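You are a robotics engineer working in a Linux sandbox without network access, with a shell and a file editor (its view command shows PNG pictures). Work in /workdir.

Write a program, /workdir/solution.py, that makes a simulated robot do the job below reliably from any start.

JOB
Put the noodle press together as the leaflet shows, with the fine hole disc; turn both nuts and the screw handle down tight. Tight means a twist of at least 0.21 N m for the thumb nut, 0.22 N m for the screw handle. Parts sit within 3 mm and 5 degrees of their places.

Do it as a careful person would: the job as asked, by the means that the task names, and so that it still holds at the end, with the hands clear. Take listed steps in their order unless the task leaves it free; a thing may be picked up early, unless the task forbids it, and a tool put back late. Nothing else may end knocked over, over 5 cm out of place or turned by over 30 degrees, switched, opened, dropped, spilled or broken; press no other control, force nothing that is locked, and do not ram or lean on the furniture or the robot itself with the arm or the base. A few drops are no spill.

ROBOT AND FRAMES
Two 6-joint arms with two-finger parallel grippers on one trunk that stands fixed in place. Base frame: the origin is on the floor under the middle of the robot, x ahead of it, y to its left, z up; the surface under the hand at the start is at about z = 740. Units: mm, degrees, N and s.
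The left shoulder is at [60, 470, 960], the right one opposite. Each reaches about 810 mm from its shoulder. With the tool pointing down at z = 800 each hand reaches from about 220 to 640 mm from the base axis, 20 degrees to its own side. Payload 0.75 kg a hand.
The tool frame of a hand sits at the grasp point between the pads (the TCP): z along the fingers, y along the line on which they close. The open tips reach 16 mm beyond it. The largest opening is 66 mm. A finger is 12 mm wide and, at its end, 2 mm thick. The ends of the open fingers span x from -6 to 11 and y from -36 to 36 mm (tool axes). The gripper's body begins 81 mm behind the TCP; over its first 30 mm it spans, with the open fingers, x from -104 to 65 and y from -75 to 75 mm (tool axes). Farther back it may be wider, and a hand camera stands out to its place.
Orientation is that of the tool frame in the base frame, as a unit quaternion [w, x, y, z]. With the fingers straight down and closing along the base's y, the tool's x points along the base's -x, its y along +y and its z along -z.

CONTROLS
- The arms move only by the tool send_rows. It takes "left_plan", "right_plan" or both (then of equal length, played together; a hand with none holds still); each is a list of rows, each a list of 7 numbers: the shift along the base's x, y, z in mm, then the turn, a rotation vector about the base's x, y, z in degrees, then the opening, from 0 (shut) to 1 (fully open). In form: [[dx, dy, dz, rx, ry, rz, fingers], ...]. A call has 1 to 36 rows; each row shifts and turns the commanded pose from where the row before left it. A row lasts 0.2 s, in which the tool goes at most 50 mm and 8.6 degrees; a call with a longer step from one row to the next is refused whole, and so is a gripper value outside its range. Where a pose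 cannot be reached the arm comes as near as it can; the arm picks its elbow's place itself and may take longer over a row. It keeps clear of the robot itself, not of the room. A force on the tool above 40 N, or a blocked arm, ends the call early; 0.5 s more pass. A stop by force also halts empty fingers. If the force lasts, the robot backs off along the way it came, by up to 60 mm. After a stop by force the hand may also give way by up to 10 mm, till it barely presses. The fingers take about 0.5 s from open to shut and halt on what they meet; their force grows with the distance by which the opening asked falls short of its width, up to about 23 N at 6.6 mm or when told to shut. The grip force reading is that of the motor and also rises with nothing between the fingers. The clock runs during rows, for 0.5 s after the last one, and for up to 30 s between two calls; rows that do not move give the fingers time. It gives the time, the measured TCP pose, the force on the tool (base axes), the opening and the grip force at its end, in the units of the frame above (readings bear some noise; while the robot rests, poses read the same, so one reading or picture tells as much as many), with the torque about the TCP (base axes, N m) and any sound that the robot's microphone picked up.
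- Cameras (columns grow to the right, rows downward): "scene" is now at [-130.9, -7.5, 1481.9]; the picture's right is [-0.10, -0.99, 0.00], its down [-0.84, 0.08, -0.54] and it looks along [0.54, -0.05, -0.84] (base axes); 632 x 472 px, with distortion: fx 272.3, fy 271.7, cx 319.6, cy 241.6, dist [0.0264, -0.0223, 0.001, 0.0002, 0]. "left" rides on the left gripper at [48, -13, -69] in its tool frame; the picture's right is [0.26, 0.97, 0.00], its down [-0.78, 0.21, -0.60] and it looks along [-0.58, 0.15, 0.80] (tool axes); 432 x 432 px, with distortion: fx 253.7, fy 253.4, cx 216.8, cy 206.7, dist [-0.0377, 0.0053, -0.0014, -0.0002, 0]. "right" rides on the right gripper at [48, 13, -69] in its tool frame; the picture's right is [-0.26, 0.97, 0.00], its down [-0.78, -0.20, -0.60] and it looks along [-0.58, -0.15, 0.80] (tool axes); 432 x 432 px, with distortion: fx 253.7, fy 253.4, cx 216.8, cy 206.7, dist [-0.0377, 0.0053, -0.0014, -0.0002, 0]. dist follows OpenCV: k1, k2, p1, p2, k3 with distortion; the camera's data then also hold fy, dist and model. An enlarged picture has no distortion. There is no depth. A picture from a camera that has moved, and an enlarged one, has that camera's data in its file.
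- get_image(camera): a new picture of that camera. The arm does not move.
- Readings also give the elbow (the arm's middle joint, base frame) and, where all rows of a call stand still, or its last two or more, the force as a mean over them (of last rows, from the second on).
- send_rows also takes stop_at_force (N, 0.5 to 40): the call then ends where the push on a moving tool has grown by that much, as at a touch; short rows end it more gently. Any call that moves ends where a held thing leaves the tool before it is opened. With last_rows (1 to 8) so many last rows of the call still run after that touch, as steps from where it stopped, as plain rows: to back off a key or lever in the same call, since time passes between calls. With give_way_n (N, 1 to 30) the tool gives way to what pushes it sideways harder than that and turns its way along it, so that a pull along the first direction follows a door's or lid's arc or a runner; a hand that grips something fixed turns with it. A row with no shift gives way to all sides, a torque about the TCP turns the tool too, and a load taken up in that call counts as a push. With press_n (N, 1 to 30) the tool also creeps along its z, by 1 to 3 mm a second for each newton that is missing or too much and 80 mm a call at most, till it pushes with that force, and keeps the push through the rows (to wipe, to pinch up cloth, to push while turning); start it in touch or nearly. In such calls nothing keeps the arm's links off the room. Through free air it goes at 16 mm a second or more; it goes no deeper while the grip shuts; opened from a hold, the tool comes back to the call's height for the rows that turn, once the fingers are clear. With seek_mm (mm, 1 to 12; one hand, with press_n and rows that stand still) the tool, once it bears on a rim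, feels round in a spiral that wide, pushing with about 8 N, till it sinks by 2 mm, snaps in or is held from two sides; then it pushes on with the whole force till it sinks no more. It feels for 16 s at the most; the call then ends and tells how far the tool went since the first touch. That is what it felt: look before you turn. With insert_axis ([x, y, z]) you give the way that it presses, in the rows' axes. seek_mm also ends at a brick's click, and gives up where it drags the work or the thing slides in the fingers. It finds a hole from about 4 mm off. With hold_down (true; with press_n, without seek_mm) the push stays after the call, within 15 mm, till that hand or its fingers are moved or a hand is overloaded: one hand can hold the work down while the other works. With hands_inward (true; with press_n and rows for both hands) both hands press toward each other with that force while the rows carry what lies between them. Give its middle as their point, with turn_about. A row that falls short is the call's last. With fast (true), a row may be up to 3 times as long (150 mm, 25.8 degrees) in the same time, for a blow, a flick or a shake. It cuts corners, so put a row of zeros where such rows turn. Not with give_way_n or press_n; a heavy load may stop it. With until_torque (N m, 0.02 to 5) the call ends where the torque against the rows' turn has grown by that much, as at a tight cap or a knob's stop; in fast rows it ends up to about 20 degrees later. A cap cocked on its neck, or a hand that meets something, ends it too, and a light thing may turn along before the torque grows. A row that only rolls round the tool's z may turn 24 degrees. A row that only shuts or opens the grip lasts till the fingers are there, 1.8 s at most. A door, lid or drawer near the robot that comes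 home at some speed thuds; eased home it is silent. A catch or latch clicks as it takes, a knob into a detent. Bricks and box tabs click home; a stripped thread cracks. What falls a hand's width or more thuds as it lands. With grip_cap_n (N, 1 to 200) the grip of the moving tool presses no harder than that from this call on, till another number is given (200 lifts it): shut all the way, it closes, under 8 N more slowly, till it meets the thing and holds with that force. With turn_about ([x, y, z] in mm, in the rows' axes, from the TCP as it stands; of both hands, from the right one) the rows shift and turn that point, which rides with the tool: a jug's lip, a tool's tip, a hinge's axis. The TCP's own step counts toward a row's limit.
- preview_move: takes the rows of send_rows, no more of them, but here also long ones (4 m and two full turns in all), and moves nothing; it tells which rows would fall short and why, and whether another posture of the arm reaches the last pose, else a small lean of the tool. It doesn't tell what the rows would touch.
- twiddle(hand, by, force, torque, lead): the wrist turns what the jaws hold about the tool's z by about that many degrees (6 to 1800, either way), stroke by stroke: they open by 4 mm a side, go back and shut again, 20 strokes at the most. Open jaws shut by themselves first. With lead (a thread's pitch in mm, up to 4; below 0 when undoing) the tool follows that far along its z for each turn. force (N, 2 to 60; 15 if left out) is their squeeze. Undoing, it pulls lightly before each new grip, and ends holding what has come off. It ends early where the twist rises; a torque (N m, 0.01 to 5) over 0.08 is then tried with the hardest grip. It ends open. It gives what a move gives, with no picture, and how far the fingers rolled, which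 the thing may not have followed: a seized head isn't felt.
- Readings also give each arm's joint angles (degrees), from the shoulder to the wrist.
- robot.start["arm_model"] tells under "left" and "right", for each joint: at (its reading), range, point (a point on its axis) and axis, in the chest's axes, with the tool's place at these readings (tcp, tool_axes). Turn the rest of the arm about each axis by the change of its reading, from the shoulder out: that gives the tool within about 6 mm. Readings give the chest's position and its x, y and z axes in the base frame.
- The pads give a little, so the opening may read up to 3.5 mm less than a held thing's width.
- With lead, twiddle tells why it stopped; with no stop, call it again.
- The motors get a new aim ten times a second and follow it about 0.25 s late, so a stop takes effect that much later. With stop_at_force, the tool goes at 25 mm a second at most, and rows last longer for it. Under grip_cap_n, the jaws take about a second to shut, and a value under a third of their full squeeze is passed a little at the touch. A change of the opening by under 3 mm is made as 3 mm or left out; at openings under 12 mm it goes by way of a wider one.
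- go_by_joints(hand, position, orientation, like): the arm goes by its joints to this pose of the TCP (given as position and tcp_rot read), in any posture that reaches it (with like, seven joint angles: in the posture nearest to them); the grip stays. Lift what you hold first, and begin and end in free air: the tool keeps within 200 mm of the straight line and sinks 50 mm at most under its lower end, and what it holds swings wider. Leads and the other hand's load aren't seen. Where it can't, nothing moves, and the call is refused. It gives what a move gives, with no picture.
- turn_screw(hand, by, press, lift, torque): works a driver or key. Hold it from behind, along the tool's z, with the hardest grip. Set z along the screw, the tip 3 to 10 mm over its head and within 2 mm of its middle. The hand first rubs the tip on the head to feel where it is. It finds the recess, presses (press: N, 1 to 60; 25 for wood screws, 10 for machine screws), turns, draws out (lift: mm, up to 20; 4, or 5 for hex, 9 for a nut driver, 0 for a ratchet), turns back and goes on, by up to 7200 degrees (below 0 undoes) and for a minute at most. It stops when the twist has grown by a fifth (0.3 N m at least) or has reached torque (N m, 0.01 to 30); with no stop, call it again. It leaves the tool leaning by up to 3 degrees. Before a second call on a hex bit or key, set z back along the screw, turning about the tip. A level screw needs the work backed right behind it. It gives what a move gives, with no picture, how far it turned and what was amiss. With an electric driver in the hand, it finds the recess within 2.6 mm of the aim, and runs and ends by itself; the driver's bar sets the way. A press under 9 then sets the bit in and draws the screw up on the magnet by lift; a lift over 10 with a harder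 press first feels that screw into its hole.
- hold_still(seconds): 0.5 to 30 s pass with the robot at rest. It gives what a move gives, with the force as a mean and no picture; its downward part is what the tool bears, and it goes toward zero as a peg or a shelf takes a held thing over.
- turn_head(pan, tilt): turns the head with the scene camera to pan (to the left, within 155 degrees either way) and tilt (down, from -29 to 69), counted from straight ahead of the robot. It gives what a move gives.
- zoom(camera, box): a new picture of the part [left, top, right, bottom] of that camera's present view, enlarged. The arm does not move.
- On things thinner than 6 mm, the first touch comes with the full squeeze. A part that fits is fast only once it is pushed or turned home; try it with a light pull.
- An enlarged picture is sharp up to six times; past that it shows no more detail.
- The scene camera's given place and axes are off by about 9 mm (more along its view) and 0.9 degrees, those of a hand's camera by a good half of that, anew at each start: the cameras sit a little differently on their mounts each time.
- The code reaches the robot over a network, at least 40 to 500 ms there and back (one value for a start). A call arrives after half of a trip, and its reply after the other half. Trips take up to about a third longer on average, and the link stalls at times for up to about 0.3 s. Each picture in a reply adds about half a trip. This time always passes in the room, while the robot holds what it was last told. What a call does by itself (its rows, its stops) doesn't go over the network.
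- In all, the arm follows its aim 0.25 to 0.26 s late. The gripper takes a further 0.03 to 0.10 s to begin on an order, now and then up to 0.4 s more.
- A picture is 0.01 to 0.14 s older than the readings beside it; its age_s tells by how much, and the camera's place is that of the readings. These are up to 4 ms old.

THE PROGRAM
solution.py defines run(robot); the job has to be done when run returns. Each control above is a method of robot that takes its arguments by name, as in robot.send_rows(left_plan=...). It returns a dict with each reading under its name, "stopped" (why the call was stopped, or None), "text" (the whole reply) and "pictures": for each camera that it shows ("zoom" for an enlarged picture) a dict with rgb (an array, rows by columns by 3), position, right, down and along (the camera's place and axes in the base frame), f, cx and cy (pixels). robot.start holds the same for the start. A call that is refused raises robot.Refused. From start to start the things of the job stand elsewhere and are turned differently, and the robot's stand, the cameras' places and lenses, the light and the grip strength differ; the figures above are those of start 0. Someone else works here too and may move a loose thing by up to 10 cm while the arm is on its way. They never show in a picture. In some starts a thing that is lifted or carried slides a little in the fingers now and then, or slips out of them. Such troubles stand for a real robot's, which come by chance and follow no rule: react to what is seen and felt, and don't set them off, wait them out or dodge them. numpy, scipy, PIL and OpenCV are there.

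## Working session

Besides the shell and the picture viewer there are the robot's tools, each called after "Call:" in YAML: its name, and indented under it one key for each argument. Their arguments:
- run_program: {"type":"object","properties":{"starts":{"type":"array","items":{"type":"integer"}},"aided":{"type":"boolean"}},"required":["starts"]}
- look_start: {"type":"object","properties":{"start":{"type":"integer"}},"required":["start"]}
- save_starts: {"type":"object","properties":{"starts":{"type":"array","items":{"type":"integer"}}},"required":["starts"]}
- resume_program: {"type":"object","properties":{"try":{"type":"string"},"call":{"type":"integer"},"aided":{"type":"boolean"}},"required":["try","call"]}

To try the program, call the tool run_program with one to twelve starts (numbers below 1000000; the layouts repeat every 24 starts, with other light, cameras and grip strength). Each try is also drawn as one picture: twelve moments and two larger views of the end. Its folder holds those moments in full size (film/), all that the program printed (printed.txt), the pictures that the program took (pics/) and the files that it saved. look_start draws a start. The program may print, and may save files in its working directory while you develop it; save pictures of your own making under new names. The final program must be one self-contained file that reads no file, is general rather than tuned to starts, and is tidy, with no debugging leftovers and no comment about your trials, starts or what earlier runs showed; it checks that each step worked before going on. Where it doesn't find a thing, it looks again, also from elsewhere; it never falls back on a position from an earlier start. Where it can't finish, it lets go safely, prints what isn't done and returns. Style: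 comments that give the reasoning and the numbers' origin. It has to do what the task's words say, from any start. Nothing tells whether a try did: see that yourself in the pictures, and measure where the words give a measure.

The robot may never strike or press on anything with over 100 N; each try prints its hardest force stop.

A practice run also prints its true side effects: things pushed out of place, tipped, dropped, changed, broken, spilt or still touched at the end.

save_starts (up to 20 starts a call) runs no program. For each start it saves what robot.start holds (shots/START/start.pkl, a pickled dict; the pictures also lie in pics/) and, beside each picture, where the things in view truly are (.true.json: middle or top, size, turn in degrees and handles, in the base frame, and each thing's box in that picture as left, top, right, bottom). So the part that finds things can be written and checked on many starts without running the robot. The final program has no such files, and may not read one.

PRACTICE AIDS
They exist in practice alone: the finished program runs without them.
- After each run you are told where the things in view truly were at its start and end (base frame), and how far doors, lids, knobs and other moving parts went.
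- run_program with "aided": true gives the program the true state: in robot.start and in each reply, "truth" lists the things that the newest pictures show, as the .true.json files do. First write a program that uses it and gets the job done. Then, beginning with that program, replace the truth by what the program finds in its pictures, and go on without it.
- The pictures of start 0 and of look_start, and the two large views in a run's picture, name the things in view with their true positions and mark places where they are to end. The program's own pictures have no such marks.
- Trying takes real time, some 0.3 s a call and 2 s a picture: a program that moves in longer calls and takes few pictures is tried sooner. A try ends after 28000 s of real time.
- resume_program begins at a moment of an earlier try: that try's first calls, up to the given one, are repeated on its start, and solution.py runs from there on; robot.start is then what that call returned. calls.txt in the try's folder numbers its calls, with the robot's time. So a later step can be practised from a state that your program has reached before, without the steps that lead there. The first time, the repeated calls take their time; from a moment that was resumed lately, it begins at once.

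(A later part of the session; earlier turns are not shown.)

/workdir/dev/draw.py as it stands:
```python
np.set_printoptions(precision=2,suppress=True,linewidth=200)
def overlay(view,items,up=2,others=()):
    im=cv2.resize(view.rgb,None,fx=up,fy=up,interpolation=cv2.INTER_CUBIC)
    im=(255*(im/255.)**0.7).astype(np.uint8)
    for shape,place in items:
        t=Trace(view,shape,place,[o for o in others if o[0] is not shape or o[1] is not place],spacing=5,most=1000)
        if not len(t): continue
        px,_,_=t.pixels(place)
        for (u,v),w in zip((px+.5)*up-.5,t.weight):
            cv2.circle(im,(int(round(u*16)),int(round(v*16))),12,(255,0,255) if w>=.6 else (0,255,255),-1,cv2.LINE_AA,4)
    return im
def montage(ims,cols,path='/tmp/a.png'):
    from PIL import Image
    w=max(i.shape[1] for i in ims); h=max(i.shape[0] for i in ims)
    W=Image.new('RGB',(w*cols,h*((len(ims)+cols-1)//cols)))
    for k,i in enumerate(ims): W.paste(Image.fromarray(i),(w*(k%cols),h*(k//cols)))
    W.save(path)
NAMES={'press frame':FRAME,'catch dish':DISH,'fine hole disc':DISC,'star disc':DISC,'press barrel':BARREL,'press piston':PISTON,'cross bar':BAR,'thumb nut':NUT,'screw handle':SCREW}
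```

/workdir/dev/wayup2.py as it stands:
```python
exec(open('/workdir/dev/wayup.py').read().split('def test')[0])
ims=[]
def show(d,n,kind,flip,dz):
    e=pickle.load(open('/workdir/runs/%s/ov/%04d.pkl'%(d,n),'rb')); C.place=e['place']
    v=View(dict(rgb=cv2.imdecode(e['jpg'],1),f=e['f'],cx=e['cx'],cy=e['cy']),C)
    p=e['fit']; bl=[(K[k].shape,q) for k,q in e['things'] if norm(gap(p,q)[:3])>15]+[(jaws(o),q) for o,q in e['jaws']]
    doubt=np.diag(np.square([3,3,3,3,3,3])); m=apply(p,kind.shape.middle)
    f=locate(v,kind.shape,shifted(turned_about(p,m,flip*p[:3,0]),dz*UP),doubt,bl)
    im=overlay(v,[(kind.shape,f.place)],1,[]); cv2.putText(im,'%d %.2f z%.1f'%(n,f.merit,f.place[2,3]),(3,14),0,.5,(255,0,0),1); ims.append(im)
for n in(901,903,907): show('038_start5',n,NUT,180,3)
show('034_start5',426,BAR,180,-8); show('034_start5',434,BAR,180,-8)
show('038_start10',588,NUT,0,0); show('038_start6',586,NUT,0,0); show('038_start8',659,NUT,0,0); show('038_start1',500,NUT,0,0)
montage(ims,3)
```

```bash
cd /workdir && cat src/85_plan.py
```

```text
# ---------------------------------------------------------------- where to take a thing, and how to get it to its place

# hold is the tool's pose in the thing's frame. A plumb grip is one by which the wrist can screw the thing home;
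# a backward one is left along the fingers, as there is no room above it.
Grip = collections.namedtuple("Grip", "hold width opening cost plumb backward", defaults=[False])
Move = collections.namedtuple("Move", "cost thing arm grip seat")
HOVER = 6.0  # the height over a rim from which a thing is lowered


def aimed(point, depth, tilt=0.0, lean=0.0, x=2.0):
    """The tool pose that has a point so deep between the fingers, tilted about the line on which they close
    and leaning across it. The pads' middle is 2 mm to the tool's +x."""
    turn = rot((lean, 0, 0)) @ rot((0, 180 - tilt, 0))
    return pose(point - turn @ (x, 0, TIP - depth), turn)


def grips(point, depth, width, opening, most, lean=0.0, base=pose(), cost=0.0, plumb=False):
    """Grips at every tilt up to most. Tilting keeps the pads flat on upright walls, and adds to the reach."""
    return [Grip(base @ aimed(point, depth, tilt, lean), width, opening, cost + (tilt / 30) ** 2, plumb)
            for tilt in (*range(-50, 41, 10), 45, 50, 55) if abs(tilt) <= most]


def on_screw(x, z, yaw):
    """Frames at a point of the lying screw, in which a grip comes down on either flat side of the handle."""
    return [pose((x, 0, z), (side, 0, 0)) @ spun(yaw + turn) for side in (90, -90) for turn in (0, 180)]


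def on_boss(yaw, tilt):
    """A grip on the bar's boss, which is only 8 mm high: the tips' lowest corner is at its foot."""
    hold = spun(yaw) @ aimed((0, 0, 0), 2, tilt, x=3.2 + np.clip(tilt / 6, -3.3, 3.3))
    return Grip(shifted(hold, (14.7 - lowest_tip(hold, 28)) * UP), 28, 42, 6 + (tilt / 30) ** 2, False)


GRIPS = {
    # The dish is too wide, so it is pinched by its wall. It hangs level when the fingers lean out with the
    # wall's inner side, by 21 degrees.
    DISH: grips((0, 46, 11.5), 6.5, 3.5, 12, 50, -21) + grips((0, -46, 11.5), 6.5, 3.5, 12, 50, 21),
    DISC: grips((0, 0, 2), 4, 51, WIDEST, 50),
    BARREL: grips((0, 0, 44), 9, 50, WIDEST, 55),
    PISTON: grips((0, 0, 65), 9, 17.8, 40, 55),
    # The bar's weight swings it between the pads unless it is held near its middle. Far away, it can only be had
    # by its round boss, with the fingers pointing outward.
    BAR: [grip for x in (0, -10, 10, -20, 20) for grip in grips((x, 0, 8.5), 4.5, 30, 44, 50, cost=(x / 10) ** 2)]
         + [on_boss(yaw, tilt) for yaw in range(30, 151, 20) for tilt in range(-50, 51, 10)],
    NUT: [Grip(aimed((0, 0, 10), 4.5, x=0), 29.7, 46, 0, True), *grips((0, 0, 10), 4.5, 29.7, 46, 55)],
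    # The screw can swing between fingers that hold its handle by the ends. By its shank, or by one half of
    # the handle, it is only carried.
    SCREW: [grip for base in on_screw(0, 90, 90) for grip in grips((0, 0, 0), 6.5, 62, WIDEST, 30, base=base, plumb=True)]
           + [grip for base in on_screw(0, 44, 90) for grip in grips((0, 0, 0), 7, 12, 30, 55, base=base)]
           + [grip for base in on_screw(-21, 90, 0) + on_screw(21, 90, 0)
              for grip in grips((0, 0, 0), 5.5, 18, 34, 55, base=base, cost=3)],
}
# A nut or the bar may land upside down. One hand then takes it from below and passes it to the other.
FROM_BELOW = {NUT: grips((0, 0, -10), 4.5, 29.7, 46, 55, base=pose(turn=(180, 0, 0))),
              BAR: [grip for x in (-10, 10) for grip in grips((x, 0, -5.5), 4.5, 30, 44, 50, base=pose(turn=(180, 0, 0)))]}
FROM_ABOVE = {NUT: [GRIPS[NUT][0]._replace(hold=spun(spin) @ GRIPS[NUT][0].hold) for spin in range(0, 360, 30)],
              BAR: [grip for spin in (0, 180) for x in (-12, 12)
                    for grip in grips((x, 0, 8.5), 4.5, 30, 44, 0, base=spun(spin))]}


def spins(kind):
    """The turns about its own axis that leave a thing looking the same."""
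    return range(0, 360, kind.period or 10)


def way_out(tool, backward=False):
    """The steepest direction in which the fingers leave a thing without brushing it, or else straight back."""
    return -tool[:3, 2] if backward else unit(UP - tool[:3, 1] * tool[2, 1])


def released(grip):
    """The opening that lets go."""
    return min(grip.width + 12, grip.opening)


class Seat(collections.namedtuple("Seat", "parent local gate lift drop sideways plumb", defaults=(0, 35, 0, 0, False))):
    """Where a thing is to go: a pose on a parent (None for the table). Over that, in mm: gate is the rim that
    it has to pass, lift the height over the rim from which the hand first looks, and drop where it is let go.
    sideways is how far it has to come in from the side."""

    @property
    def place(self):
        return self.local if self.parent is None else self.parent.place @ self.local

    def turned(self, kind, angle):
        middle = apply(self.local, (0, 0, kind.shape.middle[2]))
        return self._replace(local=turned_about(self.local, middle, angle * UP))

    def way(self, hold):
        """The tool's poses on the way in; the last but one hovers over the rim."""
        place = self.place
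        tool = place @ hold
        way = [shifted(tool, (self.gate + HOVER) * UP), shifted(tool, self.drop * UP)]
        if self.sideways:
            side = self.parent.place[:3, 1]
            side = self.sideways * side * np.sign(side @ (tool - place)[:3, 3]) + 6 * UP
            way = [shifted(way[0], side), shifted(way[0], side / 3)] + way
        return [shifted(way[0], self.lift * UP)] + way


def in_line(held):
    """Whether a screw with this pose in the tool's frame points along the fingers."""
    return norm(swing(-held[:3, 2], UP)) < 5


def folding(arm, frame, held, obstacles):
    """The strain and the tool's poses of swinging the screw upright between the fingers, which hold it by the ends
    of its handle. Its shank goes under the cross bar's edge, and the hand rises round that edge."""
    def at(angle, clear=0.0, back=0.0):
        along = rot(angle * np.cross(UP, out)) @ UP
        across = np.cross(np.cross(UP, out), along)
        # The shank, of radius 6, bears on the edge 18 mm from its tip.
        return pose(edge + (72 + back) * along + (6 + clear) * across - turn @ apply(held, HANDLE), turn)

    shank, options = -held[:3, 2], []
    start = np.degrees(np.arctan2(abs(shank[0]), shank[2]))
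    for side in (1, -1):
        out, edge = side * frame.place[:3, 1], apply(frame.place, (0, side * 15, BAR_SEAT))
        turn = rot((0, 0, bearing(out * np.sign(shank[0])))) @ rot((0, 180, 0))
        way = [at(start, 10, 40), at(start, 10), *map(at, np.linspace(start, 0, int(start / 6) + 2)), at(0, 10), at(0, 10, 60)]
        options.append((arm.strain([way[0], *way[1::3]], obstacles), way))
    return min(options, key=rating)


class Planner:
    """Chooses hand, grip and turn for taking one thing somewhere. others are the kinds and poses of the rest."""

    def __init__(self, rig, thing, others=None, choice=None):
        self.rig, self.thing, self.kind = rig, thing, thing.kind
        self.others = rig.layout(but=[thing]) if others is None else others
        self.obstacles = Obstacles(self.others)
        self.grips = sorted(choice or GRIPS[self.kind], key=lambda grip: grip.cost)
        self._takes = {}

    def take(self, arm, grip, place):
        """The least strain with which this grip takes the thing from a place, and the grip so turned."""
        key = arm, id(grip), place.tobytes()
        if key not in self._takes:
            base = self.rig.ground(apply(place, [self.kind.shape.middle]))[0]
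            # The tips stay off the ground, at the cost of a shallower grip. Only for a disc they go right down.
            floor, shallow = (TABLE + base, 8) if self.kind is DISC else (TABLE + base + 1.5, 3)
            options = [(np.inf, None)]
            for backward in (False, True):
                for spin in spins(self.kind):
                    tool = place @ spun(spin) @ grip.hold
                    sunk = max(0, floor - lowest_tip(tool, grip.opening))
                    if tool[2, 2] < -0.45 and sunk < shallow:
                        tool = shifted(tool, sunk * UP)
                        way = [shifted(tool, by * way_out(tool, backward)) for by in (60, 25, 4 if base else 0)]
                        cost = arm.strain(way, self.obstacles, grip.opening, 1 if base else 3, self.kind)
                        # Fingers that close on a slope roll a lying thing away.
                        options.append((cost + sunk / 2 + 5 * abs(tool[2, 1]),
                                        grip._replace(hold=inv(place) @ tool, backward=backward)))
                self._takes[key] = min(options, key=rating)
                if self._takes[key][1]:
                    break
        return self._takes[key]

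    def options(self, arms, place=None):
        """Cost, hand and grip for each way to take the thing: from a place, or as it is now."""
        holder = self.thing.parent
        if place is None and holder in self.rig.arms:
            return [(0.0, holder, holder.hold)] * (holder in arms)
        place = self.thing.place if place is None else place
        takes = ((arm, *self.take(arm, grip, place)) for grip in self.grips for arm in arms)
        return ((cost + grip.cost, arm, grip) for arm, cost, grip in takes if grip)

    def takers(self):
        return [arm for arm in self.rig.arms if any(self.options([arm]))]

    def strain(self, arm, grip, seat):
        """The strain of taking the thing, so held, down to the seat just as that is turned."""
        way = seat.way(grip.hold)
        way[-1] = shifted(way[-1], (3 if seat.parent else 7) * UP)  # at the very end the fingers may touch
        back = [shifted(way[-1], by * way_out(way[-1], True)) for by in (20, 45) if seat.sideways]
        # Beside the ring there is just room for the shut fingers; as they open, one may brush it.
        cost = arm.strain(way + back, self.obstacles, grip.width if seat.sideways else released(grip), 1, self.kind)
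        if np.isfinite(cost):
            # Up to the seat itself, the thing needs room of its own.
            load = [moved_balls(tool @ inv(grip.hold), self.kind.balls) for tool in way[:-2 if seat.parent else None]]
            if self.obstacles.room(np.vstack(load), table=False) > (4 if seat.parent else 18):
                # With the camera beyond the bar's end, the bar does not hide the post that a nut is to go on.
                return cost + bool(seat.parent) * max(0, -(seat.local @ grip.hold)[:2, 0] @ seat.local[:2, 3] / STUD)
        return np.inf

    def put(self, arm, grip, seat):
        """The least strain with which the thing, so held, goes to the seat, and the seat so turned."""
        if seat.plumb and not grip.plumb:
            return np.inf, None
        if seat.plumb and self.kind is SCREW and not in_line(inv(grip.hold)):
            cost = folding(arm, seat.parent, inv(grip.hold), self.obstacles)[0]
            return cost, seat if np.isfinite(cost) else None
        angles = spins(self.kind) if seat.parent and self.kind is not SCREW else range(0, 360, 20)
        seats = [seat.turned(self.kind, angle) for angle in angles]
        return min([(np.inf, None), *((self.strain(arm, grip, seat), seat) for seat in seats)], key=rating)

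    def putters(self, seat, arms):
        return [arm for arm in arms if any(self.put(arm, grip, seat)[1] for grip in self.grips)]

    def direct(self, seat, arms, place=None):
        """The best move straight to the seat; None if there is none."""
        best = None
        for cost, arm, grip in self.options(arms, place):
            if best and grip.cost > best.cost:
                break
            if not best or cost < best.cost:
                more, turned = self.put(arm, grip, seat)
                if turned and (not best or cost + more < best.cost):
                    best = Move(cost + more, self.thing, arm, grip, turned)
        return best

    def aside(self, toward, onward):
        """The best move to a free spot on the table, near one of these arms. onward tells what it would cost
        to go on from a pose there, or None if that pose will not do."""
        def beyond(point, arms):
            return min(max(norm((point - arm.link.shoulder)[:2]) - 470, 0) for arm in arms)

        def promise(spot):
            room = self.obstacles.room(np.array([[*spot, radius]]), table=False, enough=60)
            return np.inf if room < 15 else (1.5 * beyond(spot, toward) + beyond(spot, takers) - 2 * room
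                                             + 0.1 * norm(spot - self.thing.middle))

        takers = self.takers()
        if not takers:
            return None
        lying = self.kind.lying(0, 0)
        lying = shifted(lying, -apply(lying, self.kind.shape.middle) * (1, 1, 0))
        radius = np.ptp(apply(lying, self.kind.balls[:, :3])[:, :2], axis=0).min() / 2
        spots = grid(np.arange(self.rig.near + 30 + radius, 600, 35), np.arange(-560, 561, 35), [TABLE + 10])
        moves = []
        for spot in sorted(spots, key=promise)[:90]:
            seat = Seat(None, shifted(lying, spot * (1, 1, 0)))
            # A first guess at the turn spares most of the search for a move.
            move = any(onward(seat.turned(self.kind, angle).place) is not None
                       for angle in range(0, max(self.kind.period, 1), 60)) and self.direct(seat, takers)
            if move and apply(move.seat.place, self.kind.balls[:, :3])[:, 0].min() > self.rig.near + 20:
                more = onward(move.seat.place)
                moves += [] if more is None else [move._replace(cost=move.cost + more)]
            if len(moves) == 3:
                break
        return min(moves, key=lambda move: move.cost, default=None)

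    def route(self, seat, arms):
        """The move to the seat; or else one to a spot from which another hand or grip gets the thing there;
        or else one that at least brings it within reach of that other hand."""
        def onward(place):
            move = self.direct(seat, putters, place)
            return move and move.cost

        move = self.direct(seat, arms)
        putters = [] if move else self.putters(seat, arms)
        if putters:
            move = self.aside(putters, onward)
            if not move and not any(self.options(putters)):
                move = self.aside(putters, lambda place: min(map(rating, self.options(putters, place)), default=None))
        return move


def make_room(rig, thing, seat, arms, movable):
    """A move that takes away one of the movable parts, if that part keeps the thing from its seat."""
    def distance(other):
        return min(norm((other.middle - point)[:2]) for point in (thing.middle, seat.place[:3, 3]))

    for other in sorted((other for other in movable if distance(other) < 220), key=distance):
        rest = rig.layout(but=[thing, other])
        if Planner(rig, thing, rest).route(seat, arms):
            def onward(place):
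                middle = apply(place, other.shape.middle)
                return 0 if min(norm((middle - point)[:2]) for point in (thing.middle, seat.place[:3, 3])) > 220 else None

            move = Planner(rig, other).aside(rig.arms, onward)
            if move:
                return move
    return None


def meeting(rig, thing, arm, hold):
    """The strain, this arm's pose and the other's grip for passing on a thing that it holds from below."""
    other, rest, best = rig.other(arm), rig.layout(but=[thing]), (np.inf, None, None)
    room, side = Obstacles(rest), np.sign(arm.link.shoulder[1])
    for z, yaw, pitch, roll in itertools.product((900, 1000, 1100), (50, 70, 90), (0, 20, 40), range(0, 360, 30)):
        there = pose((400, 0, z), rot((0, 0, side * yaw)) @ rot((0, 90 + pitch, 0)) @ rot((0, 0, roll)))
        way = [shifted(there, -by * there[:3, 2]) for by in (60, 25, 0)]
        cost = z / 200 + other.strain(way, room, least=15, load=thing.kind)  # the lower, the shorter a fall
        for grip in FROM_ABOVE[thing.kind] if cost < best[0] else ():
            place = there @ inv(grip.hold)
            tool = place @ hold
            total = cost + arm.strain([tool, shifted(tool, -50 * tool[:3, 2])], room, least=15, load=thing.kind)
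            if total < best[0] and room.room(moved_balls(place, thing.kind.balls)) > 25:
                giver = Obstacles([], np.vstack(arm.balls(arm.solve(tool), grip.width)))
                best = min(best, (total + other.strain(way, giver, grip.opening, 2), tool, grip._replace(backward=True)), key=rating)
    return best


# ---------------------------------------------------------------- bringing the frame within reach

# path holds the frame's poses; in_way the loose parts that lie on it.
Haul = collections.namedtuple("Haul", "cost arm post path in_way")
PINCH, BITE = 100.0, 17.0  # a post is pinched just over the bridge, lest the frame tip, and deep between the fingers


def workable(arm, frame, margin=0.0):
    """Whether this arm's wrist gets upright over both studs and over the screw, even margin mm farther out."""
    for point in ((0, 0, BOSS_TOP + 115), (-STUD, 0, STUD_TOP + 42), (STUD, 0, STUD_TOP + 42)):
        point = apply(frame, point)
        out = unit((point - arm.link.shoulder) * (1, 1, 0))
        q = arm.solve(pose(point + margin * out, rot((0, 0, bearing(out))) @ rot((0, 180, 0))))
        if q is None or spare(q) < 3:
            return False
    return True


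def towed(frame, post, step):
    """The frame's pose after one post is pulled by a small step. It trails like a cart, held back by the friction
    under its base, which on average acts 62 mm from the middle."""
    across = np.cross(UP, frame[:3, 0]) * post
    turn = np.degrees(across @ step / (62 ** 2 + post ** 2))
    return shifted(turned_about(frame, apply(frame, (post, 0, 0)), turn * UP), step)


def hauls(rig, arm, frame, movable):
    """All pulls on a post, straight or curved, that make the frame workable for this arm and keep it off what
    must stay; each as short as can be, and also drawn out by 4, 8 and 12 cm."""
    base = np.c_[grid(np.linspace(-85, 85, 9), np.linspace(-55, 55, 6), [8]), np.full(54, 10)]
    fixed = Obstacles(rig.layout(but=[thing for thing in rig.things if thing.root is frame or thing in movable]))
    loose = {thing: Obstacles([(thing.kind, thing.place)]) for thing in movable}
    at_start = fixed.room(moved_balls(frame.place, base), table=False)
    for post, aside, bend in itertools.product((-STUD, STUD), range(-80, 81, 10), (0, -2, 2, -4, 4)):
        way = bearing(arm.link.shoulder - apply(frame.place, (post, 0, 0))) + aside
        # A frame that is pushed by its rear post would jack-knife.
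        pushed = max(0, 0.3 - np.sign(post) * np.cos(np.radians(way - yaw_of(frame.place))))
        path, overhang, beyond = [frame.place], 0, 0
        while len(path) < 42 and beyond <= 12:
            path = path + [towed(path[-1], post, 10 * rot((0, 0, way + bend * len(path)))[:, 0])]
            balls = moved_balls(path[-1], base)
            # A corner may stand out over the table's edge; with its middle near that, the frame would tip.
            overhang = max(overhang, rig.near - balls[:, 0].min())
            if fixed.room(balls, table=False) < min(at_start - 1 + len(path), 14) or path[-1][0, 3] < rig.near + 40:
                break
            if workable(arm, path[-1], 12):
                if beyond % 4 == 0:
                    lane = np.vstack([moved_balls(place, base) for place in path[::-3]])
                    in_way = [thing for thing in movable if loose[thing].room(lane, table=False) < 15]
                    cost = len(path) / 8 + len(in_way) + 4 * pushed + overhang / 15 + abs(bend) / 6
                    yield Haul(cost, arm, post, path, in_way)
                beyond += 1


def layout_after(rig, frame, place, but=()):
    """The kinds and poses of the things, with the frame and what it bears moved to a place."""
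    move = place @ inv(frame.place)
    return [(thing.kind, move @ thing.place if thing.root is frame else thing.place)
            for thing in rig.things if thing not in but]


def stretches(path):
    """A haul's path in even parts of up to 11 cm. In a longer one the pull turns too far from the hold."""
    marks = np.linspace(0, len(path) - 1, (len(path) - 2) // 11 + 2).round().astype(int)
    return [path[first:last + 1] for first, last in zip(marks, marks[1:])]


def pinch(rig, haul, frame, stretch):
    """The strain and the tool's first pose for the best hold on the post over a stretch of the haul."""
    best, poses = (np.inf, None), [stretch[k] for k in (0, len(stretch) // 2, -1)]
    posts = [apply(place, (haul.post, 0, PINCH)) for place in poses]
    pull = unit(posts[-1] - posts[0])
    scenes = [Obstacles(layout_after(rig, frame, place, haul.in_way)) for place in poses]
    for yaw, tilt in itertools.product(range(0, 360, 15), (-55, -45, 35, 45, 55)):
        tool = upright(*posts[0], yaw) @ aimed((0, 0, 0), BITE, tilt)
        # The post creeps between the pads unless it is pulled along the line on which they close. The worst is a
        # pull that draws it toward their tips.
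        cost = 3 * (1 - (tool[:3, 1] @ pull) ** 2) + 6 * max(0, -tool[:3, 2] @ pull)
        for post, scene in zip(posts, scenes):
            if cost < best[0]:
                there = shifted(tool, post - posts[0])
                cost += haul.arm.strain([shifted(there, by * way_off(tool)) for by in (45, 22, 0)], scene, 36) / 3
        best = min(best, (cost, tool), key=rating)
    return best


def way_off(tool):
    """The direction in which tilted fingers leave an upright post."""
    return unit(unit(-tool[:3, 2] * (1, 1, 0)) + 0.4 * UP)


def choice_of_hauls(rig, arm, frame, movable):
    """The hauls that this arm can pinch, the easiest first, and of those that end alike only one."""
    ends = []
    for haul in sorted(hauls(rig, arm, frame, movable), key=rating)[:250]:
        if all(norm(gap(haul.path[-1], end) * (1, 1, 0, 0, 0, 2.5)) > 35 for end in ends):
            haul = haul._replace(cost=haul.cost + sum(pinch(rig, haul, frame, part)[0] for part in stretches(haul.path)))
            if np.isfinite(haul.cost):
                ends.append(haul.path[-1])
                # What the frame would shut in has to go first as well.
                shut_in = [thing for thing in movable if thing not in haul.in_way and not Planner(
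                    rig, thing, layout_after(rig, frame, haul.path[-1], [thing, *haul.in_way])).takers()]
                yield haul._replace(in_way=haul.in_way + shut_in)


def out_of_way(rig, frame, haul, thing):
    """A move that takes a part off the frame's path, to where the hauling arm gets at it afterwards."""
    def onward(place):
        if lane.room(moved_balls(place, thing.kind.balls), table=False) > 25:
            for grip in later.grips:
                cost = later.take(haul.arm, grip, place)[0] + grip.cost
                if np.isfinite(cost):
                    return cost
        return None

    lane = Obstacles([(FRAME, place) for place in haul.path[::-2]])
    later = Planner(rig, thing, layout_after(rig, frame, haul.path[-1], [thing]))
    return Planner(rig, thing).aside([haul.arm], onward)
```

```bash
cd /workdir && cat dev/log.py && cat dev/harness.py && python dev/wayup2.py && echo ok
```

```text
# ======== DEV LOGGING ========
def _wrap(name,before=None,after=None,owner=None):
    G=globals(); f=getattr(owner,name) if owner else G[name]
    def g(*a,**k):
        if before: before(*a,**k)
        r=f(*a,**k)
        if after: after(r,*a,**k)
        return r
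    setattr(owner,name,g) if owner else G.__setitem__(name,g)
def T(): return '[%d t=%.0f]'%(SPY.n,SPY.t)
def tr(thing): truth(thing.kind.name,'frame')
EV=[]
def ev(s): EV.append(s)
_wrap('pick',lambda rig,a,t,g:print(T(),'PICK',t.name,a.hand,'from',t.place[:3,3],'tilt %.0f'%tilt_of(t.place@g.hold@pose(turn=(180,0,0))),'w',g.width,'back',g.backward),
      lambda r,rig,a,t,g:print(T(),'  picked',a.reading('opening'),a.reading('finger_force'),'in hand',gap(inv(g.hold),t.local)))
_wrap('lay_down',lambda rig,a,s:(print(T(),'LAY',a.load.name,s.place[:3,3]),ev('lay '+a.load.name)))
_wrap('set_down',lambda rig,a:(print(T(),'SETDOWN',a.load.name),ev('SETDOWN '+a.load.name)))
_wrap('bring',lambda rig,a,s:print(T(),'BRING',a.load.name))
_wrap('drag',lambda rig,f,h:(print(T(),'HAUL',h.arm.hand,h.post,len(h.path),gap(h.path[0],h.path[-1]),[t.name for t in h.in_way]),ev('haul %s %d'%(h.arm.hand,10*len(h.path)))),lambda r,rig,f,h:(print(T(),'  hauled',gap(h.path[-1],f.place)),truth('frame','dish')))
_wrap('pull',lambda rig,f,h,s:print(T(),' PULL',len(s),gap(s[0],s[-1]),'cost %.1f'%pinch(rig,h,f,s)[0]),lambda r,rig,f,h,s:(print(T(),'  pulled',gap(s[-1],f.place)),ev('pull')))
_wrap('line_up',None,lambda r,rig,arm,seat,w:print(T(),'  lined',gap(seat.way(inv(arm.load.local))[-2],arm.place)))
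_wrap('push',None,lambda r,arm,*a,**k:print('    push short',r,arm.reading('ft_force')),Arm)
_wrap('let_go',lambda arm,parent,*a:print(T(),'  let go',arm.load.name,parent and (inv(parent.place)@arm.load.place)[:3,3],'tilt %.1f'%tilt_of(arm.load.place),'tool',parent and (inv(parent.place)@arm.place)[:3,3]))
def _insp(r,rig,arm,thing,*a,**k):
    print(T(),'  inspected',thing.name,thing.local[:3,3],'tilt %.1f'%tilt_of(thing.local),'world',gap(thing.root.place,thing.place)[:2]); tr(thing)
    ev('%s@%.1f'%(thing.name,norm(thing.local[:2,3])))
_wrap('inspect',None,_insp)
_wrap('insert',None,lambda r,rig,arm,seat,w:print(T(),'  inserted'))
_wrap('take_again',None,lambda r,rig,arm,thing,seat:print(T(),'  stroke',thing.name,np.array(misfit(thing,seat)),'off',gap(arm.place,over_thread(arm,thing)),'open',arm.reading('opening'),arm.reading('finger_force')))
_tighten=tighten
def tighten(arm,idle):
    ser=[]; f=arm.follow
    def note():
        y=''
        if 'now' in SPY.__dict__ and os.environ.get('YAW','1'):
            SPY.zoom(camera=arm.hand,box=[100,150,330,380]); c=[t for t in SPY.now if t['name'] in('thumb nut','screw handle')]
            if c: y='/%.0f'%min(c,key=lambda t:norm((arm.place[:3,3]-t['centre'])[:2]))['yaw']
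        ser.append('%.0f:%.2f%s'%(arm.q[5],arm.twist,y))
    def follow(*a,**k):
        r=f(*a,**k); note(); return r
    note(); arm.follow=follow
    try: r=_tighten(arm,idle)
    finally: del arm.follow
    note()
    print(T(),'  TWIST %.2f idle %.2f'%(r,idle),arm.reading('opening'),arm.reading('finger_force'),' '.join(ser)); ev('%.2f'%r)
    return r
_wrap('fold',None,lambda r,rig,arm,f:print(T(),'  folded %.1f'%norm(swing(-arm.load.local[:3,2],UP)),apply(arm.load.local,HANDLE)))
_wrap('advance',lambda job,thing,*a:checkpoint(job,thing.name),lambda r,job,thing,s,w:(print(T(),'ADVANCED',thing.name,r,np.array(misfit(thing,s))),r and ev('['+thing.name+']')),Job)
_wrap('rehearse',None,lambda r,job,h=None:print('  rehearsed',h and (h.arm.hand,len(h.path)),r[0],'%.1f'%r[1]),Job)
_wrap('wake',None,lambda r,job:print(T(),'WOKE near',job.rig.near,'missing',[t.name for t in job.loose+[job.leaflet] if t not in job.rig.things]),Job)
_wrap('forget',lambda rig,t:print(T(),'  FORGET',t.name,t.place[:3,3]),None,Rig)
_wrap('back_out',lambda rig,a:(print(T(),'  BACK OUT'),ev('backout')),None,Rig)
_wrap('sweep',lambda job,t,*a:(print(T(),'  SWEEP',t.name),ev('sweep')),None,Job)
_wrap('put_aside',lambda job,a:print(T(),'  PUT ASIDE'),None,Job)
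def _cap(job,*a,**k):
    if SPY.t>float(os.environ.get('CAP',2900)): raise SystemError('TIME CAP')
_wrap('survey',_cap,None,Job)
_ti=Trouble.__init__
def _trouble(self,*a):
    _ti(self,*a); print(T(),'TROUBLE',*a); ev('!%d %s'%(SPY.n,*a))
Trouble.__init__=_trouble
_hc=hole_count
def hole_count(*a):
    n=_hc(*a); print('    holes',n); return n
_init=Job.__init__
def _remember(job,robot):
    global JOB
    JOB=job; _init(job,robot)
Job.__init__=_remember
def _end(job):
    say('; '.join(EV)[-1500:])
    say(T(),'END cpu %.0f rss %d'%(time.process_time(),resource.getrusage(resource.RUSAGE_SELF).ru_maxrss/1024),'pending',[s[0].name for s in job.pending()])
_run=run
def run(robot):
    try: _run(spy(robot))
    except SystemError: ev('TIME CAP')
    except Exception:
        print(traceback.format_exc()); checkpoint(JOB,'CRASH'); raise
    finally: _end(JOB)
def resume(robot,path):
    spy(robot); job=restore(path)
    def go():
        try: job.build()
        except Trouble as t: print('Giving up',t)
        job.leave()
    try: guarded(job,go)
    finally: _end(job)
# ======== DEV HARNESS ========
import pickle,time,os,traceback,json,resource,builtins
exec(open('/workdir/dev/draw.py').read())
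LOGF=None
def print(*a,**k):
    global LOGF
    LOGF=LOGF or open('log.txt','a',buffering=1)
    builtins.print(*a,**k,file=LOGF)
def say(*a): builtins.print(*a,flush=True); print(*a)
class Spy:
    def __init__(s,robot): s._r=robot; s.start=robot.start; s.n=0; s.truth={}; s.t=0; s._note(robot.start); s.f=open('readings.txt','a',buffering=1)
    def _note(s,r):
        s.t=r.get('time',s.t)
        if r.get('truth'): s.now=r['truth']; s.truth.update({t['name']+(str(i) if 'nut' in t['name'] else ''):t for i,t in enumerate(r['truth'])})
    def __getattr__(s,name):
        f=getattr(s._r,name)
        if name=='Refused': return f
        def g(**kw):
            s.n+=1; r=f(**kw); s._note(r)
            if name!='zoom':
                h='left' if 'left_plan' in kw else 'right'
                s.f.write(json.dumps([s.n,s.t,h,len(kw.get(h+'_plan',[])),*[r.get(h+'_'+k) for k in('position','joint angles','ft_force','torque','opening','finger_force')],r.get('stopped')])+'\n')
            if r.get('stopped'): print('  !! stop at call',s.n,name,r['stopped'])
            if 'heard' in r.get('text','').lower(): print('  !! sound at',s.n,[l for l in r['text'].split('\n') if 'heard' in l.lower()])
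            return r
        return g
SPY=None; LOGV=[]
_fitted=Rig.fitted
def fitted(self,*a,**k):
    f=_fitted(self,*a,**k); LOGV[:]=[f]; return f
Rig.fitted=fitted
_observe=Rig.observe
def observe(self,view,node,*a,**k):
    before=node.place; cam=view.camera
    ok=_observe(self,view,node,*a,**k); f=LOGV[-1]
    name=getattr(node,'name','fingers'); d=gap(before,f.place)
    tr=''
    if "now" in SPY.__dict__ and node not in self.arms:
        T=[t for t in SPY.now if NAMES.get(t['name']) is node.kind]
        if T:
            t=min(T,key=lambda t:norm(node.middle-t['centre'])); tr=' err %s tilt %.1f/%s'%(np.round(node.middle-t['centre'],1),tilt_of(node.place),t.get('tilt'))
    print('    [%d] %s sees %-7s %s sc %.2f n %d sur %.1f d %s%s'%(SPY.n,cam.name,name,'ok' if ok else 'NO',f.score,f.count,f.surprise,np.round(d,1),tr))
    os.makedirs('ov',exist_ok=True); big=view.width>700
    if not big or not os.path.exists('ov/%04d.pkl'%SPY.n) or not ok:
        pickle.dump(dict(jpg=cv2.imencode('.jpg',view.rgb,[cv2.IMWRITE_JPEG_QUALITY,95])[1],f=view.f,cx=view.cx,cy=view.cy,place=view.place,cam=cam.name,
            things=[(t.kind.name,t.place) for t in self.things],jaws=[(a.opening,a.place) for a in self.arms],name=name,fit=f.place,ok=ok,prior=before,
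            spread=self.belief.expect(node,cam)[1],truth=SPY.__dict__.get('now')),open('ov/%04d.pkl'%SPY.n,'wb'))
    return ok
Rig.observe=observe
_settle=Arm.settle
def settle(self,tool,*a,**k):
    n=SPY.n; _settle(self,tool,*a,**k); print('    settle %s in %d: %s'%(self.hand,SPY.n-n,gap(self.place,tool)))
Arm.settle=settle
def _globals():
    return {k:v for k,v in globals().items() if isinstance(v,(Kind,type)) and getattr(v,'__module__',None)==Kind.__module__}
def checkpoint(job,label=''):
    G=_globals(); ids={id(v):k for k,v in G.items()}; ids.update({id(v.shape):k+'.shape' for k,v in G.items() if isinstance(v,Kind)})
    class P(pickle.Pickler):
        def persistent_id(s,o): return 'robot' if o is job.rig.robot else ids.get(id(o))
    job.rig.last={k:v for k,v in job.rig.last.items() if k!='pictures'}
    with open('ck_%d.pkl'%SPY.n,'wb') as f: P(f).dump(job)
    print('== checkpoint',SPY.n,label,'t=%.0f cpu=%.0f'%(SPY.t,time.process_time()))
def restore(path):
    class U(pickle.Unpickler):
        def persistent_load(s,k): return SPY if k=='robot' else eval(k)
    job=U(open(path,'rb')).load(); SPY.n=int(path.split('_')[-1][:-4])
    r0=[a.read for a in job.rig.arms]
    job.rig.call('hold_still',seconds=0.5)
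    print('restored; arms off by',[gap(r,a.read) for r,a in zip(r0,job.rig.arms)])
    return job
def spy(robot):
    global SPY
    SPY=Spy(robot); return SPY
def truth(*names):
    for t in SPY.__dict__.get('now',[]):
        if any(n in t['name'].split() for n in names) and t['centre'][2]>758 or t['centre'][2]<700: print('    TRUTH',*[v for k,v in t.items() if k not in('box','size')])
def guarded(job,f):
    try: f()
    except Exception:
        checkpoint(job,'CRASH'); raise
np.set_printoptions(precision=1,suppress=True,linewidth=200)
ok
```

```bash
cd /workdir && cat src/70_arm.py src/88_thread.py
```

```text
# ---------------------------------------------------------------- moving one arm

class Trouble(Exception):
    """A step did not work as it should."""


class WrongDisc(Trouble):
    """Seen from near, the disc is not the one with the fine holes."""


# Joint ranges, less a margin for the friction: a command out of reach would be cut short without notice.
LOW, HIGH = np.array([-120, -60, 28, -120, 8, -170.0]), np.array([120, 70, 165, 120, 122, 170.0])
PARK = np.array([0, -25, 105, 0, 100, 0.0])  # high at its own side, out of the scene camera's way
JOINT_ERROR = [1.0, 0.6, 0.8, 2.5, 1.7, 1.5]  # standard deviation of true angle less reading
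STRAY = np.array([1.5, 1.5, 1.5, 0.3, 0.3, 0.3])  # the rest of the error, which changes over some 60 degrees of travel
RUN_UP = np.array([0.45, 0.68, 0.6, 0.68, 0.75, 1.2])  # the last stretch of a fine move: 3 to 5 mm for each joint


def spare(q):
    """How far the joints are from the ends of their ranges."""
    return np.minimum(q - LOW, HIGH - q).min()


class Arm(Node):
    """Where the hand truly is, and how to get it somewhere in spite of the joints' friction.

    Friction acts like play: a joint moves only while its command is a whole band ahead of it. goal is where
    the joints are meant to be and pull is how far the command is ahead of that, in bands.
    """

    def __init__(self, rig, hand):
        self.rig, self.hand, self.link = rig, hand, Linkage(rig.last, hand)
        self.belief, self.parent, self.slots = rig.belief, None, rig.belief.add(self, 15)
        self.belief.spread[self.slots, self.slots] = np.diag(np.square([*JOINT_ERROR, 1.5, 1.5, 1.5, *STRAY]))
        self.errors = np.zeros(15)  # of six joints, of the shoulder's place, and the stray part
        self.q = self.joints
        self.update()
        self.goal, self.pull = self.q, np.zeros(6)
        self.order, self.load, self.held = WIDEST, None, None  # the opening asked for; what it carries, and by which grip
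        self.shunned = np.zeros((0, 6))  # joint angles at which something went wrong
        self.camera = Camera(rig, hand, self, [3.5] * 3 + [0.35] * 3)

    # ---- where it is

    def reading(self, name):
        return self.rig.last[f"{self.hand}_{name}"]

    @property
    def joints(self):
        return np.delete(self.reading("joint angles"), 2) * self.link.mirror

    @property
    def twist(self):
        """The torque against turning clockwise, with the wrist's own friction in it."""
        return -self.read[:3, 2] @ self.reading("torque")

    @property
    def opening(self):
        return round(max(self.reading("opening"), 0) * 2) / 2

    @property
    def hold(self):
        """Its grip, as the load was last seen to lie in it."""
        return self.held._replace(hold=inv(self.load.local))

    def update(self):
        self.called = pose(self.reading("position"), Rotation.from_quat(np.roll(self.reading("tcp_rot"), -1)).as_matrix())
        self.note(self.called)

    def note(self, read):
        # The pose is given more finely than the joint angles are.
        q = self.link.inverse(read, self.joints)
        q = self.joints if q is None else q
        keep = np.exp(-max(norm((q - self.q) * (1, 1, 1, 1, 1, 0.3)) - 0.15, 0) / 60)
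        stray = slice(self.slots.stop - 6, self.slots.stop)
        self.belief.spread[stray] *= keep
        self.belief.spread[:, stray] *= keep
        self.belief.spread[stray, stray] += np.diag(STRAY ** 2) * (1 - keep ** 2)
        self.errors[9:] *= keep
        self.read, self.q = read, q
        self.correct(0)

    def correct(self, by):
        self.errors += by
        self.local = self.at(self.q)

    def rates(self):
        joints = [gap(self.local, self.at(self.q + step)) * 100 for step in np.eye(6) / 100]
        return np.c_[np.transpose(joints), np.eye(6, 3), np.eye(6)]

    @property
    def _rest(self):
        return self.errors[9:] + np.r_[self.errors[6:9], 0, 0, 0]

    def at(self, q):
        """The true pose of the tool at these readings."""
        return nudged(self.link.forward(q + self.errors[:6]), self._rest)

    def solve(self, tool, near=None):
        """The readings at which the tool truly has this pose; None if they are out of range."""
        q = self.link.inverse(nudged(tool, -self._rest), near)
        return q - self.errors[:6] if q is not None and spare(q - self.errors[:6]) > 0 else None

    def reach(self, tool, near=None):
        q = self.solve(tool, near)
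        if q is None:
            raise Trouble(f"the {self.hand} hand cannot reach that far")
        return q

    def balls(self, q=None, opening=None):
        """Balls that fill the fingers, and those that fill the rest of the hand and the forearm."""
        elbow, wrist, tool = self.link.chain((self.q if q is None else q) + self.errors[:6])
        tool = nudged(tool, self._rest)
        fingers, body = hand_balls(self.hand, self.opening if opening is None else opening)
        forearm = np.c_[np.linspace(elbow, wrist, 7), np.full(7, 40)]
        return moved_balls(tool, fingers), np.r_[moved_balls(tool, body), forearm]

    def strain(self, tools, obstacles, opening=WIDEST, least=3.0, load=None):
        """How awkward it is for the hand to go through these poses, with a load of that kind; infinite if it cannot."""
        joints = [self.solve(tool) for tool in tools]
        if any(q is None for q in joints) or np.ptp(joints, axis=0).max() > 60:
            return np.inf
        # The bar weighs 6 N, nearly the payload, so the elbow stays more bent under it.
        play, room = spare(np.array(joints) - (0, 0, 18 * (load is BAR), 0, 0, 0)), np.inf
        for q in joints[::-1]:
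            fingers, body = self.balls(q, opening)
            # The bulky part of the hand is known less well than the fingers, and swings wider.
            room = min(room, obstacles.room(fingers, table=False), obstacles.room(body) - 5)
            if room < least or play < 2.5:
                return np.inf
        mishaps = (cdist(self.shunned, joints, "chebyshev").min(1) < 12).sum()
        return 4 / (room + 1 - least) ** 0.7 + 6 / play + abs(joints[0][3]) / 80 + abs(joints[0][5]) / 500 + mishaps ** 2

    # ---- moving

    def _send(self, rows, **options):
        """Plays the rows; gives the reason for a stop, if there was one."""
        for first in range(0, len(rows), 36):
            plan = [[*map(float, row), self.order / WIDEST] for row in rows[first:first + 36]]
            stopped = self.rig.call("send_rows", **{self.hand + "_plan": plan}, **options)["stopped"]
            if stopped:
                self.forget_command()
                if "held thing left" in stopped:
                    if self.load:
                        self.rig.forget(self.load)
                    raise Trouble("a thing slipped out of the fingers")
                return stopped
        return None

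    def slack(self, q):
        """How far each joint sags, and half its play. At the shoulder both grow with the load, so with the reach."""
        _, wrist, tool = self.link.chain(q)
        load = norm((wrist + 90 * tool[:3, 2] - self.link.shoulder)[:2]) / 500
        return (np.array([0, 1.45 * load + 0.15, 0.25, 0, -0.08, 0]),
                np.array([0.14, 0.77 * load + 0.45, 0.43, 0.16, 0.18, 0.14]))

    def command(self, q):
        sag, band = self.slack(q)
        return self.link.forward(q - sag + self.pull * band)

    def forget_command(self):
        """For when the robot has set the command to the measured pose."""
        sag, band = self.slack(self.q)
        self.goal, self.pull = self.q, (sag / band).clip(-1, 1)

    def follow(self, path, learn=1.0, **options):
        """Takes the joints along the path, a row for each point. Of what they then still lack, the share learn
        is put down to the command, so that the next move makes up for it; in touch with something that is 0."""
        aim, mark, rows = self.command(self.goal), self.goal, []
        for q in path:
            moves = abs(q - mark) > 0.06
            self.pull, mark = np.where(moves, np.sign(q - mark), self.pull), np.where(moves, q, mark)
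            step, aim = gap(aim, self.command(q)), self.command(q)
            # The force is reckoned from the joints' torques. The straighter the arm, the more of it their drag
            # and a load make, till a brisk move is stopped as if it had met something.
            longest = np.interp(q[2] - 20 * bool(self.load), (30, 75), (8, 49))
            count = int(max(norm(step[:3]) / longest, norm(step[3:]) / (23.5 if options.get("fast") else 8.5))) + 1
            rows += [step / count] * count
        idle = abs(np.diff([self.goal, *path], axis=0)).sum(0) < 0.15
        self.goal = path[-1]
        stopped = self._send(rows + [np.zeros(6)], **options)
        if stopped and "torque grew" not in stopped:
            raise Trouble(f"the {self.hand} hand met something")
        if not stopped:
            lack = learn * (self.goal - self.q)
            self.goal, self.pull = self.goal - lack, (self.pull + idle * lack / self.slack(self.q)[1]).clip(-1, 1)
        return stopped

    def eased(self, stops, pace=36.0):
        """A path through these joint angles that starts and ends gently, at most pace mm a row."""
        stops = np.array(stops)
        lengths = [max(norm(gap(self.at(a), self.at(b))[:3]) / pace, abs(b - a).max() / (pace / 5), 1e-6)
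                   for a, b in zip(stops, stops[1:])]
        marks = np.r_[0, np.cumsum(lengths)]
        count = int(marks[-1]) + 3
        speed = np.minimum(np.minimum(np.arange(count), np.arange(count)[::-1]) + 0.7, 3)
        along = np.cumsum(speed) / speed.sum() * marks[-1]
        return np.transpose([np.interp(along, marks, column) for column in stops.T])

    def line(self, tool, pace):
        """The joint angles along the straight line from where the hand is meant to be to this pose."""
        start, path = self.at(self.goal), [self.goal]
        way = gap(start, tool)
        count = int(max(norm(way[:3]), 3 * norm(way[3:])) / pace) + 1
        for k in range(count):
            path.append(self.reach(nudged(start, way * (k + 1) / count), path[-1]))
        return path[1:]

    def glide(self, tool, pace=8.0, learn=1.0, **options):
        return self.follow(self.line(tool, pace), learn, **options)

    def settle(self, tool, onward=-10 * UP, within=0.7):
        """Comes to rest at a pose nearby, each joint arriving the way that it has to go on: then the friction
        is the same each time, and the stroke onward runs straight."""
        q = self.reach(tool, self.goal)
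        stroke = (self.reach(shifted(tool, onward), q) - q) / norm(onward)
        back = RUN_UP * np.where(abs(stroke) > 0.006, np.sign(stroke), (-1, 1, 1, 1, -1, -1)) + 3 * stroke
        # Slowing down keeps the joints from overshooting. The motors ignore a change of aim under some 0.4 mm or
        # degrees, so the wrist wiggles to make the last, short steps count.
        run_up = [q - share * back + (0, 0, 0, 0, 0, wiggle)
                  for share, wiggle in zip((1, 1, 0.8, 0.55, 0.33, 0.17, 0.06, 0), (1.3, 0) * 4)]
        # Each try lands about half a millimetre off by chance, so what is learnt is the mean over the tries.
        for tries in range(9):
            self.follow([*self.eased([self.goal, run_up[0]], 15)[1:], *run_up], max(1 / (tries + 1), 0.3))
            if norm(gap(self.place, tool) * (1, 1, 0.4, 0.7, 0.7, 0.4)) < within * (1 + tries / 8):
                break

    def push(self, tool, pace=3.0):
        """Goes for a pose that may lie beyond a touch; gives the shift that the hand is then short of it."""
        self.glide(tool, pace, learn=0)
        return gap(self.place, tool)[:3]

    def relax(self):
        """Takes the command back to where the hand is, so that it presses on nothing."""
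        step, self.goal = gap(self.command(self.goal), self.command(self.q)), self.q
        self._send([step / 4] * 4)

    def rest(self):
        """Takes the command to the middle of the joints' play, where they do not creep."""
        aim, self.pull = self.command(self.goal), np.zeros(6)
        self._send([gap(aim, self.command(self.goal)) / 2] * 2)

    def roll(self, to, fast=False, **options):
        """Turns the wrist alone, to that angle."""
        count = int(abs(to - self.goal[5]) / (23 if fast else 8.3)) + 1
        return self.follow(np.linspace(self.goal, [*self.goal[:5], to], count + 1)[1:], fast=fast, **options)

    def grip(self, opening):
        if opening != self.order:
            self.order = opening
            self._send([np.zeros(6)] * 2)
# ---------------------------------------------------------------- screwing home

# grip is how the fingers take it from above, lift how far they rise to go back round it, and tight the twist asked for.
Thread = collections.namedtuple("Thread", "pitch grip lift tight")
THREADS = {NUT: Thread(1.25, GRIPS[NUT][0]._replace(opening=42), 0, 0.21),
           SCREW: Thread(1.75, Grip(aimed(HANDLE, 6, x=0), 18, 38, 0, True), 24, 0.22)}
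ROLL = 158.0  # how far the wrist is turned either way


def fold(rig, arm, frame):
    """Swings the held screw in line with the fingers."""
    screw = arm.load
    for _ in range(3):
        if in_line(screw.local):
            return
        strain, way = folding(arm, frame, screw.local, rig.obstacles(arm))
        if np.isinf(strain):
            break
        rig.travel(arm, arm.reach(way[0]))
        look_at_load(rig, arm)
        rig.confirm(arm.camera, frame)
        way = folding(arm, frame, screw.local, rig.obstacles(arm))[1]
        arm.glide(way[1], 8)
        try:
            arm.follow([arm.reach(tool, arm.goal) for tool in way[2:-2]], learn=0)
        finally:
            arm.glide(way[-2], 5)
        handle = apply(screw.place, HANDLE)
        screw.put(arm, turned_about(screw.place, handle, swing(screw.place[:3, 2], UP)), [1.5, 0.5, 1, 1, 4, 1],
                  pose(handle, arm.place[:3, :3]))
        arm.glide(way[-1], 10)
        look_at_load(rig, arm)
    if not in_line(screw.local):
        raise Trouble("the screw does not swing upright in the fingers")


def over_thread(arm, thing):
    """The tool's pose for a stroke: upright over the thing, with the wrist wound back as far as it can be."""
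    tool = thing.place @ THREADS[thing.kind].grip.hold
    tool = turned_about(tool, apply(tool, (0, 0, 10)), swing(tool[:3, 2], -UP))
    q = arm.link.inverse(tool)
    if q is None:
        raise Trouble(f"the {arm.hand} hand does not reach the {thing.name}")
    # The handle can be taken again after each half turn, a nut at any turn.
    room = q[5] - arm.errors[5] + ROLL
    return tool @ spun(-room + (room % 180 if thing.kind is SCREW else 0))


def look_at_thread(rig, arm, thing, seat):
    """Tells whether the thing is seen. If not at once, the frame may have shifted, or the thing sit cocked."""
    for doubt in ([0.4, 0.4, 1, 0.5, 0.5, 5], [1.5, 1.5, 2, 6, 6, 10]):
        thing.loosen(doubt)
        if thing in rig.look(arm.camera, seat.parent, thing, points=np.r_[thing.outline, [seat.place[:3, 3]]]):
            return True
        rig.confirm(arm.camera, seat.parent)
    return False


def take_again(rig, arm, thing, seat):
    """Winds the open hand back and shuts it on the thing."""
    thread = THREADS[thing.kind]
    if norm(gap(arm.place, over_thread(arm, thing))[:2]) > 12:
        rig.travel(arm, arm.reach(shifted(over_thread(arm, thing), 45 * UP)))
        rig.confirm(arm.camera, seat.parent)
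    else:
        if thread.lift:
            arm.glide(shifted(arm.place, thread.lift * UP), 10)
        arm.roll(arm.reach(over_thread(arm, thing))[5], fast=True)
    arm.grip(thread.grip.opening)
    seen = look_at_thread(rig, arm, thing, seat)
    # The joints sag and creep, so the hand is set right for each stroke.
    tool = over_thread(arm, thing)
    if gap(tool, arm.place)[2] > 12:
        if norm(gap(arm.place, tool)[:2]) > 2:
            arm.settle(shifted(tool, 22 * UP), within=1.0)
        arm.glide(tool, 6)
    if norm(gap(arm.place, tool) * (1, 1, 0.4, 0.5, 0.5, 0.1)) > (3 if thread.lift else 1.5):
        arm.settle(tool, within=1.0)
    arm.rest()
    arm.grip(0)
    if not holds(arm, thread.grip.width):
        if not seen:
            rig.forget(thing)
        raise Trouble(f"the fingers missed the {thing.name} on its thread")


def tighten(arm, idle):
    """Turns on by small steps, and gives the greatest twist beyond the idle one. At about 0.35 N m the pads slip
    and begin to creep off sideways, so it ends at 0.31, or as soon as the twist falls."""
    most = 0.0
    for _ in range(16):
        arm.follow([arm.goal + (0, 0, 0, 0, 0, turn) for turn in (1.5, 3)], learn=0)
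        most = max(most, arm.twist - idle)
        if most > 0.31 or arm.twist - idle < most - 0.1:
            break
    arm.relax()
    return most


def screw_home(rig, arm, thing, seat):
    """Turns a thing that stands on its thread down, stroke by stroke, till it is tight."""
    thread, idle, twists, heights = THREADS[thing.kind], [0.06], [], []
    rig.park(rig.other(arm))
    # A nut takes about 7 strokes, the screw 12. The twist is read to some 0.03 N m, hence the margin.
    for _ in range(24):
        take_again(rig, arm, thing, seat)
        # A stop takes a quarter of a second, so the last turns are made slowly.
        start = arm.q[5]
        heights.append(misfit(thing, seat)[1])
        near = heights[-1] < thread.pitch * (ROLL - start) / 360 + 1.8
        if arm.roll(ROLL, learn=0, fast=not near, until_torque=0.1 if near else 0.2):
            twists.append(tighten(arm, np.median(idle)))
        else:
            idle.append(arm.twist)
        turn = arm.q[5] - start
        # The stroke sets it straight on its thread, even if it sat cocked.
        height = max(heights[-1] - thread.pitch * turn / 360, 0)
        thing.put(seat.parent, seat.place @ upright(0, 0, height, yaw_of(thing.local) - turn), [0.4, 0.4, 0.7, 1, 1, 2])
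        arm.grip(thread.grip.opening)
        stuck = len(heights) > 8 and heights[-9] - heights[-1] < 1
        if max(twists, default=0) > thread.tight + 0.07 or len(twists) == 4 or stuck:
            break
    arm.glide(shifted(arm.place, 30 * UP), 8)
    look_at_thread(rig, arm, thing, seat)
    if not seated(thing, seat):
        raise Trouble(f"the {thing.name} does not go down its thread")
    if max(twists, default=0) < thread.tight:
        raise Trouble(f"the {thing.name} is not tight")
```

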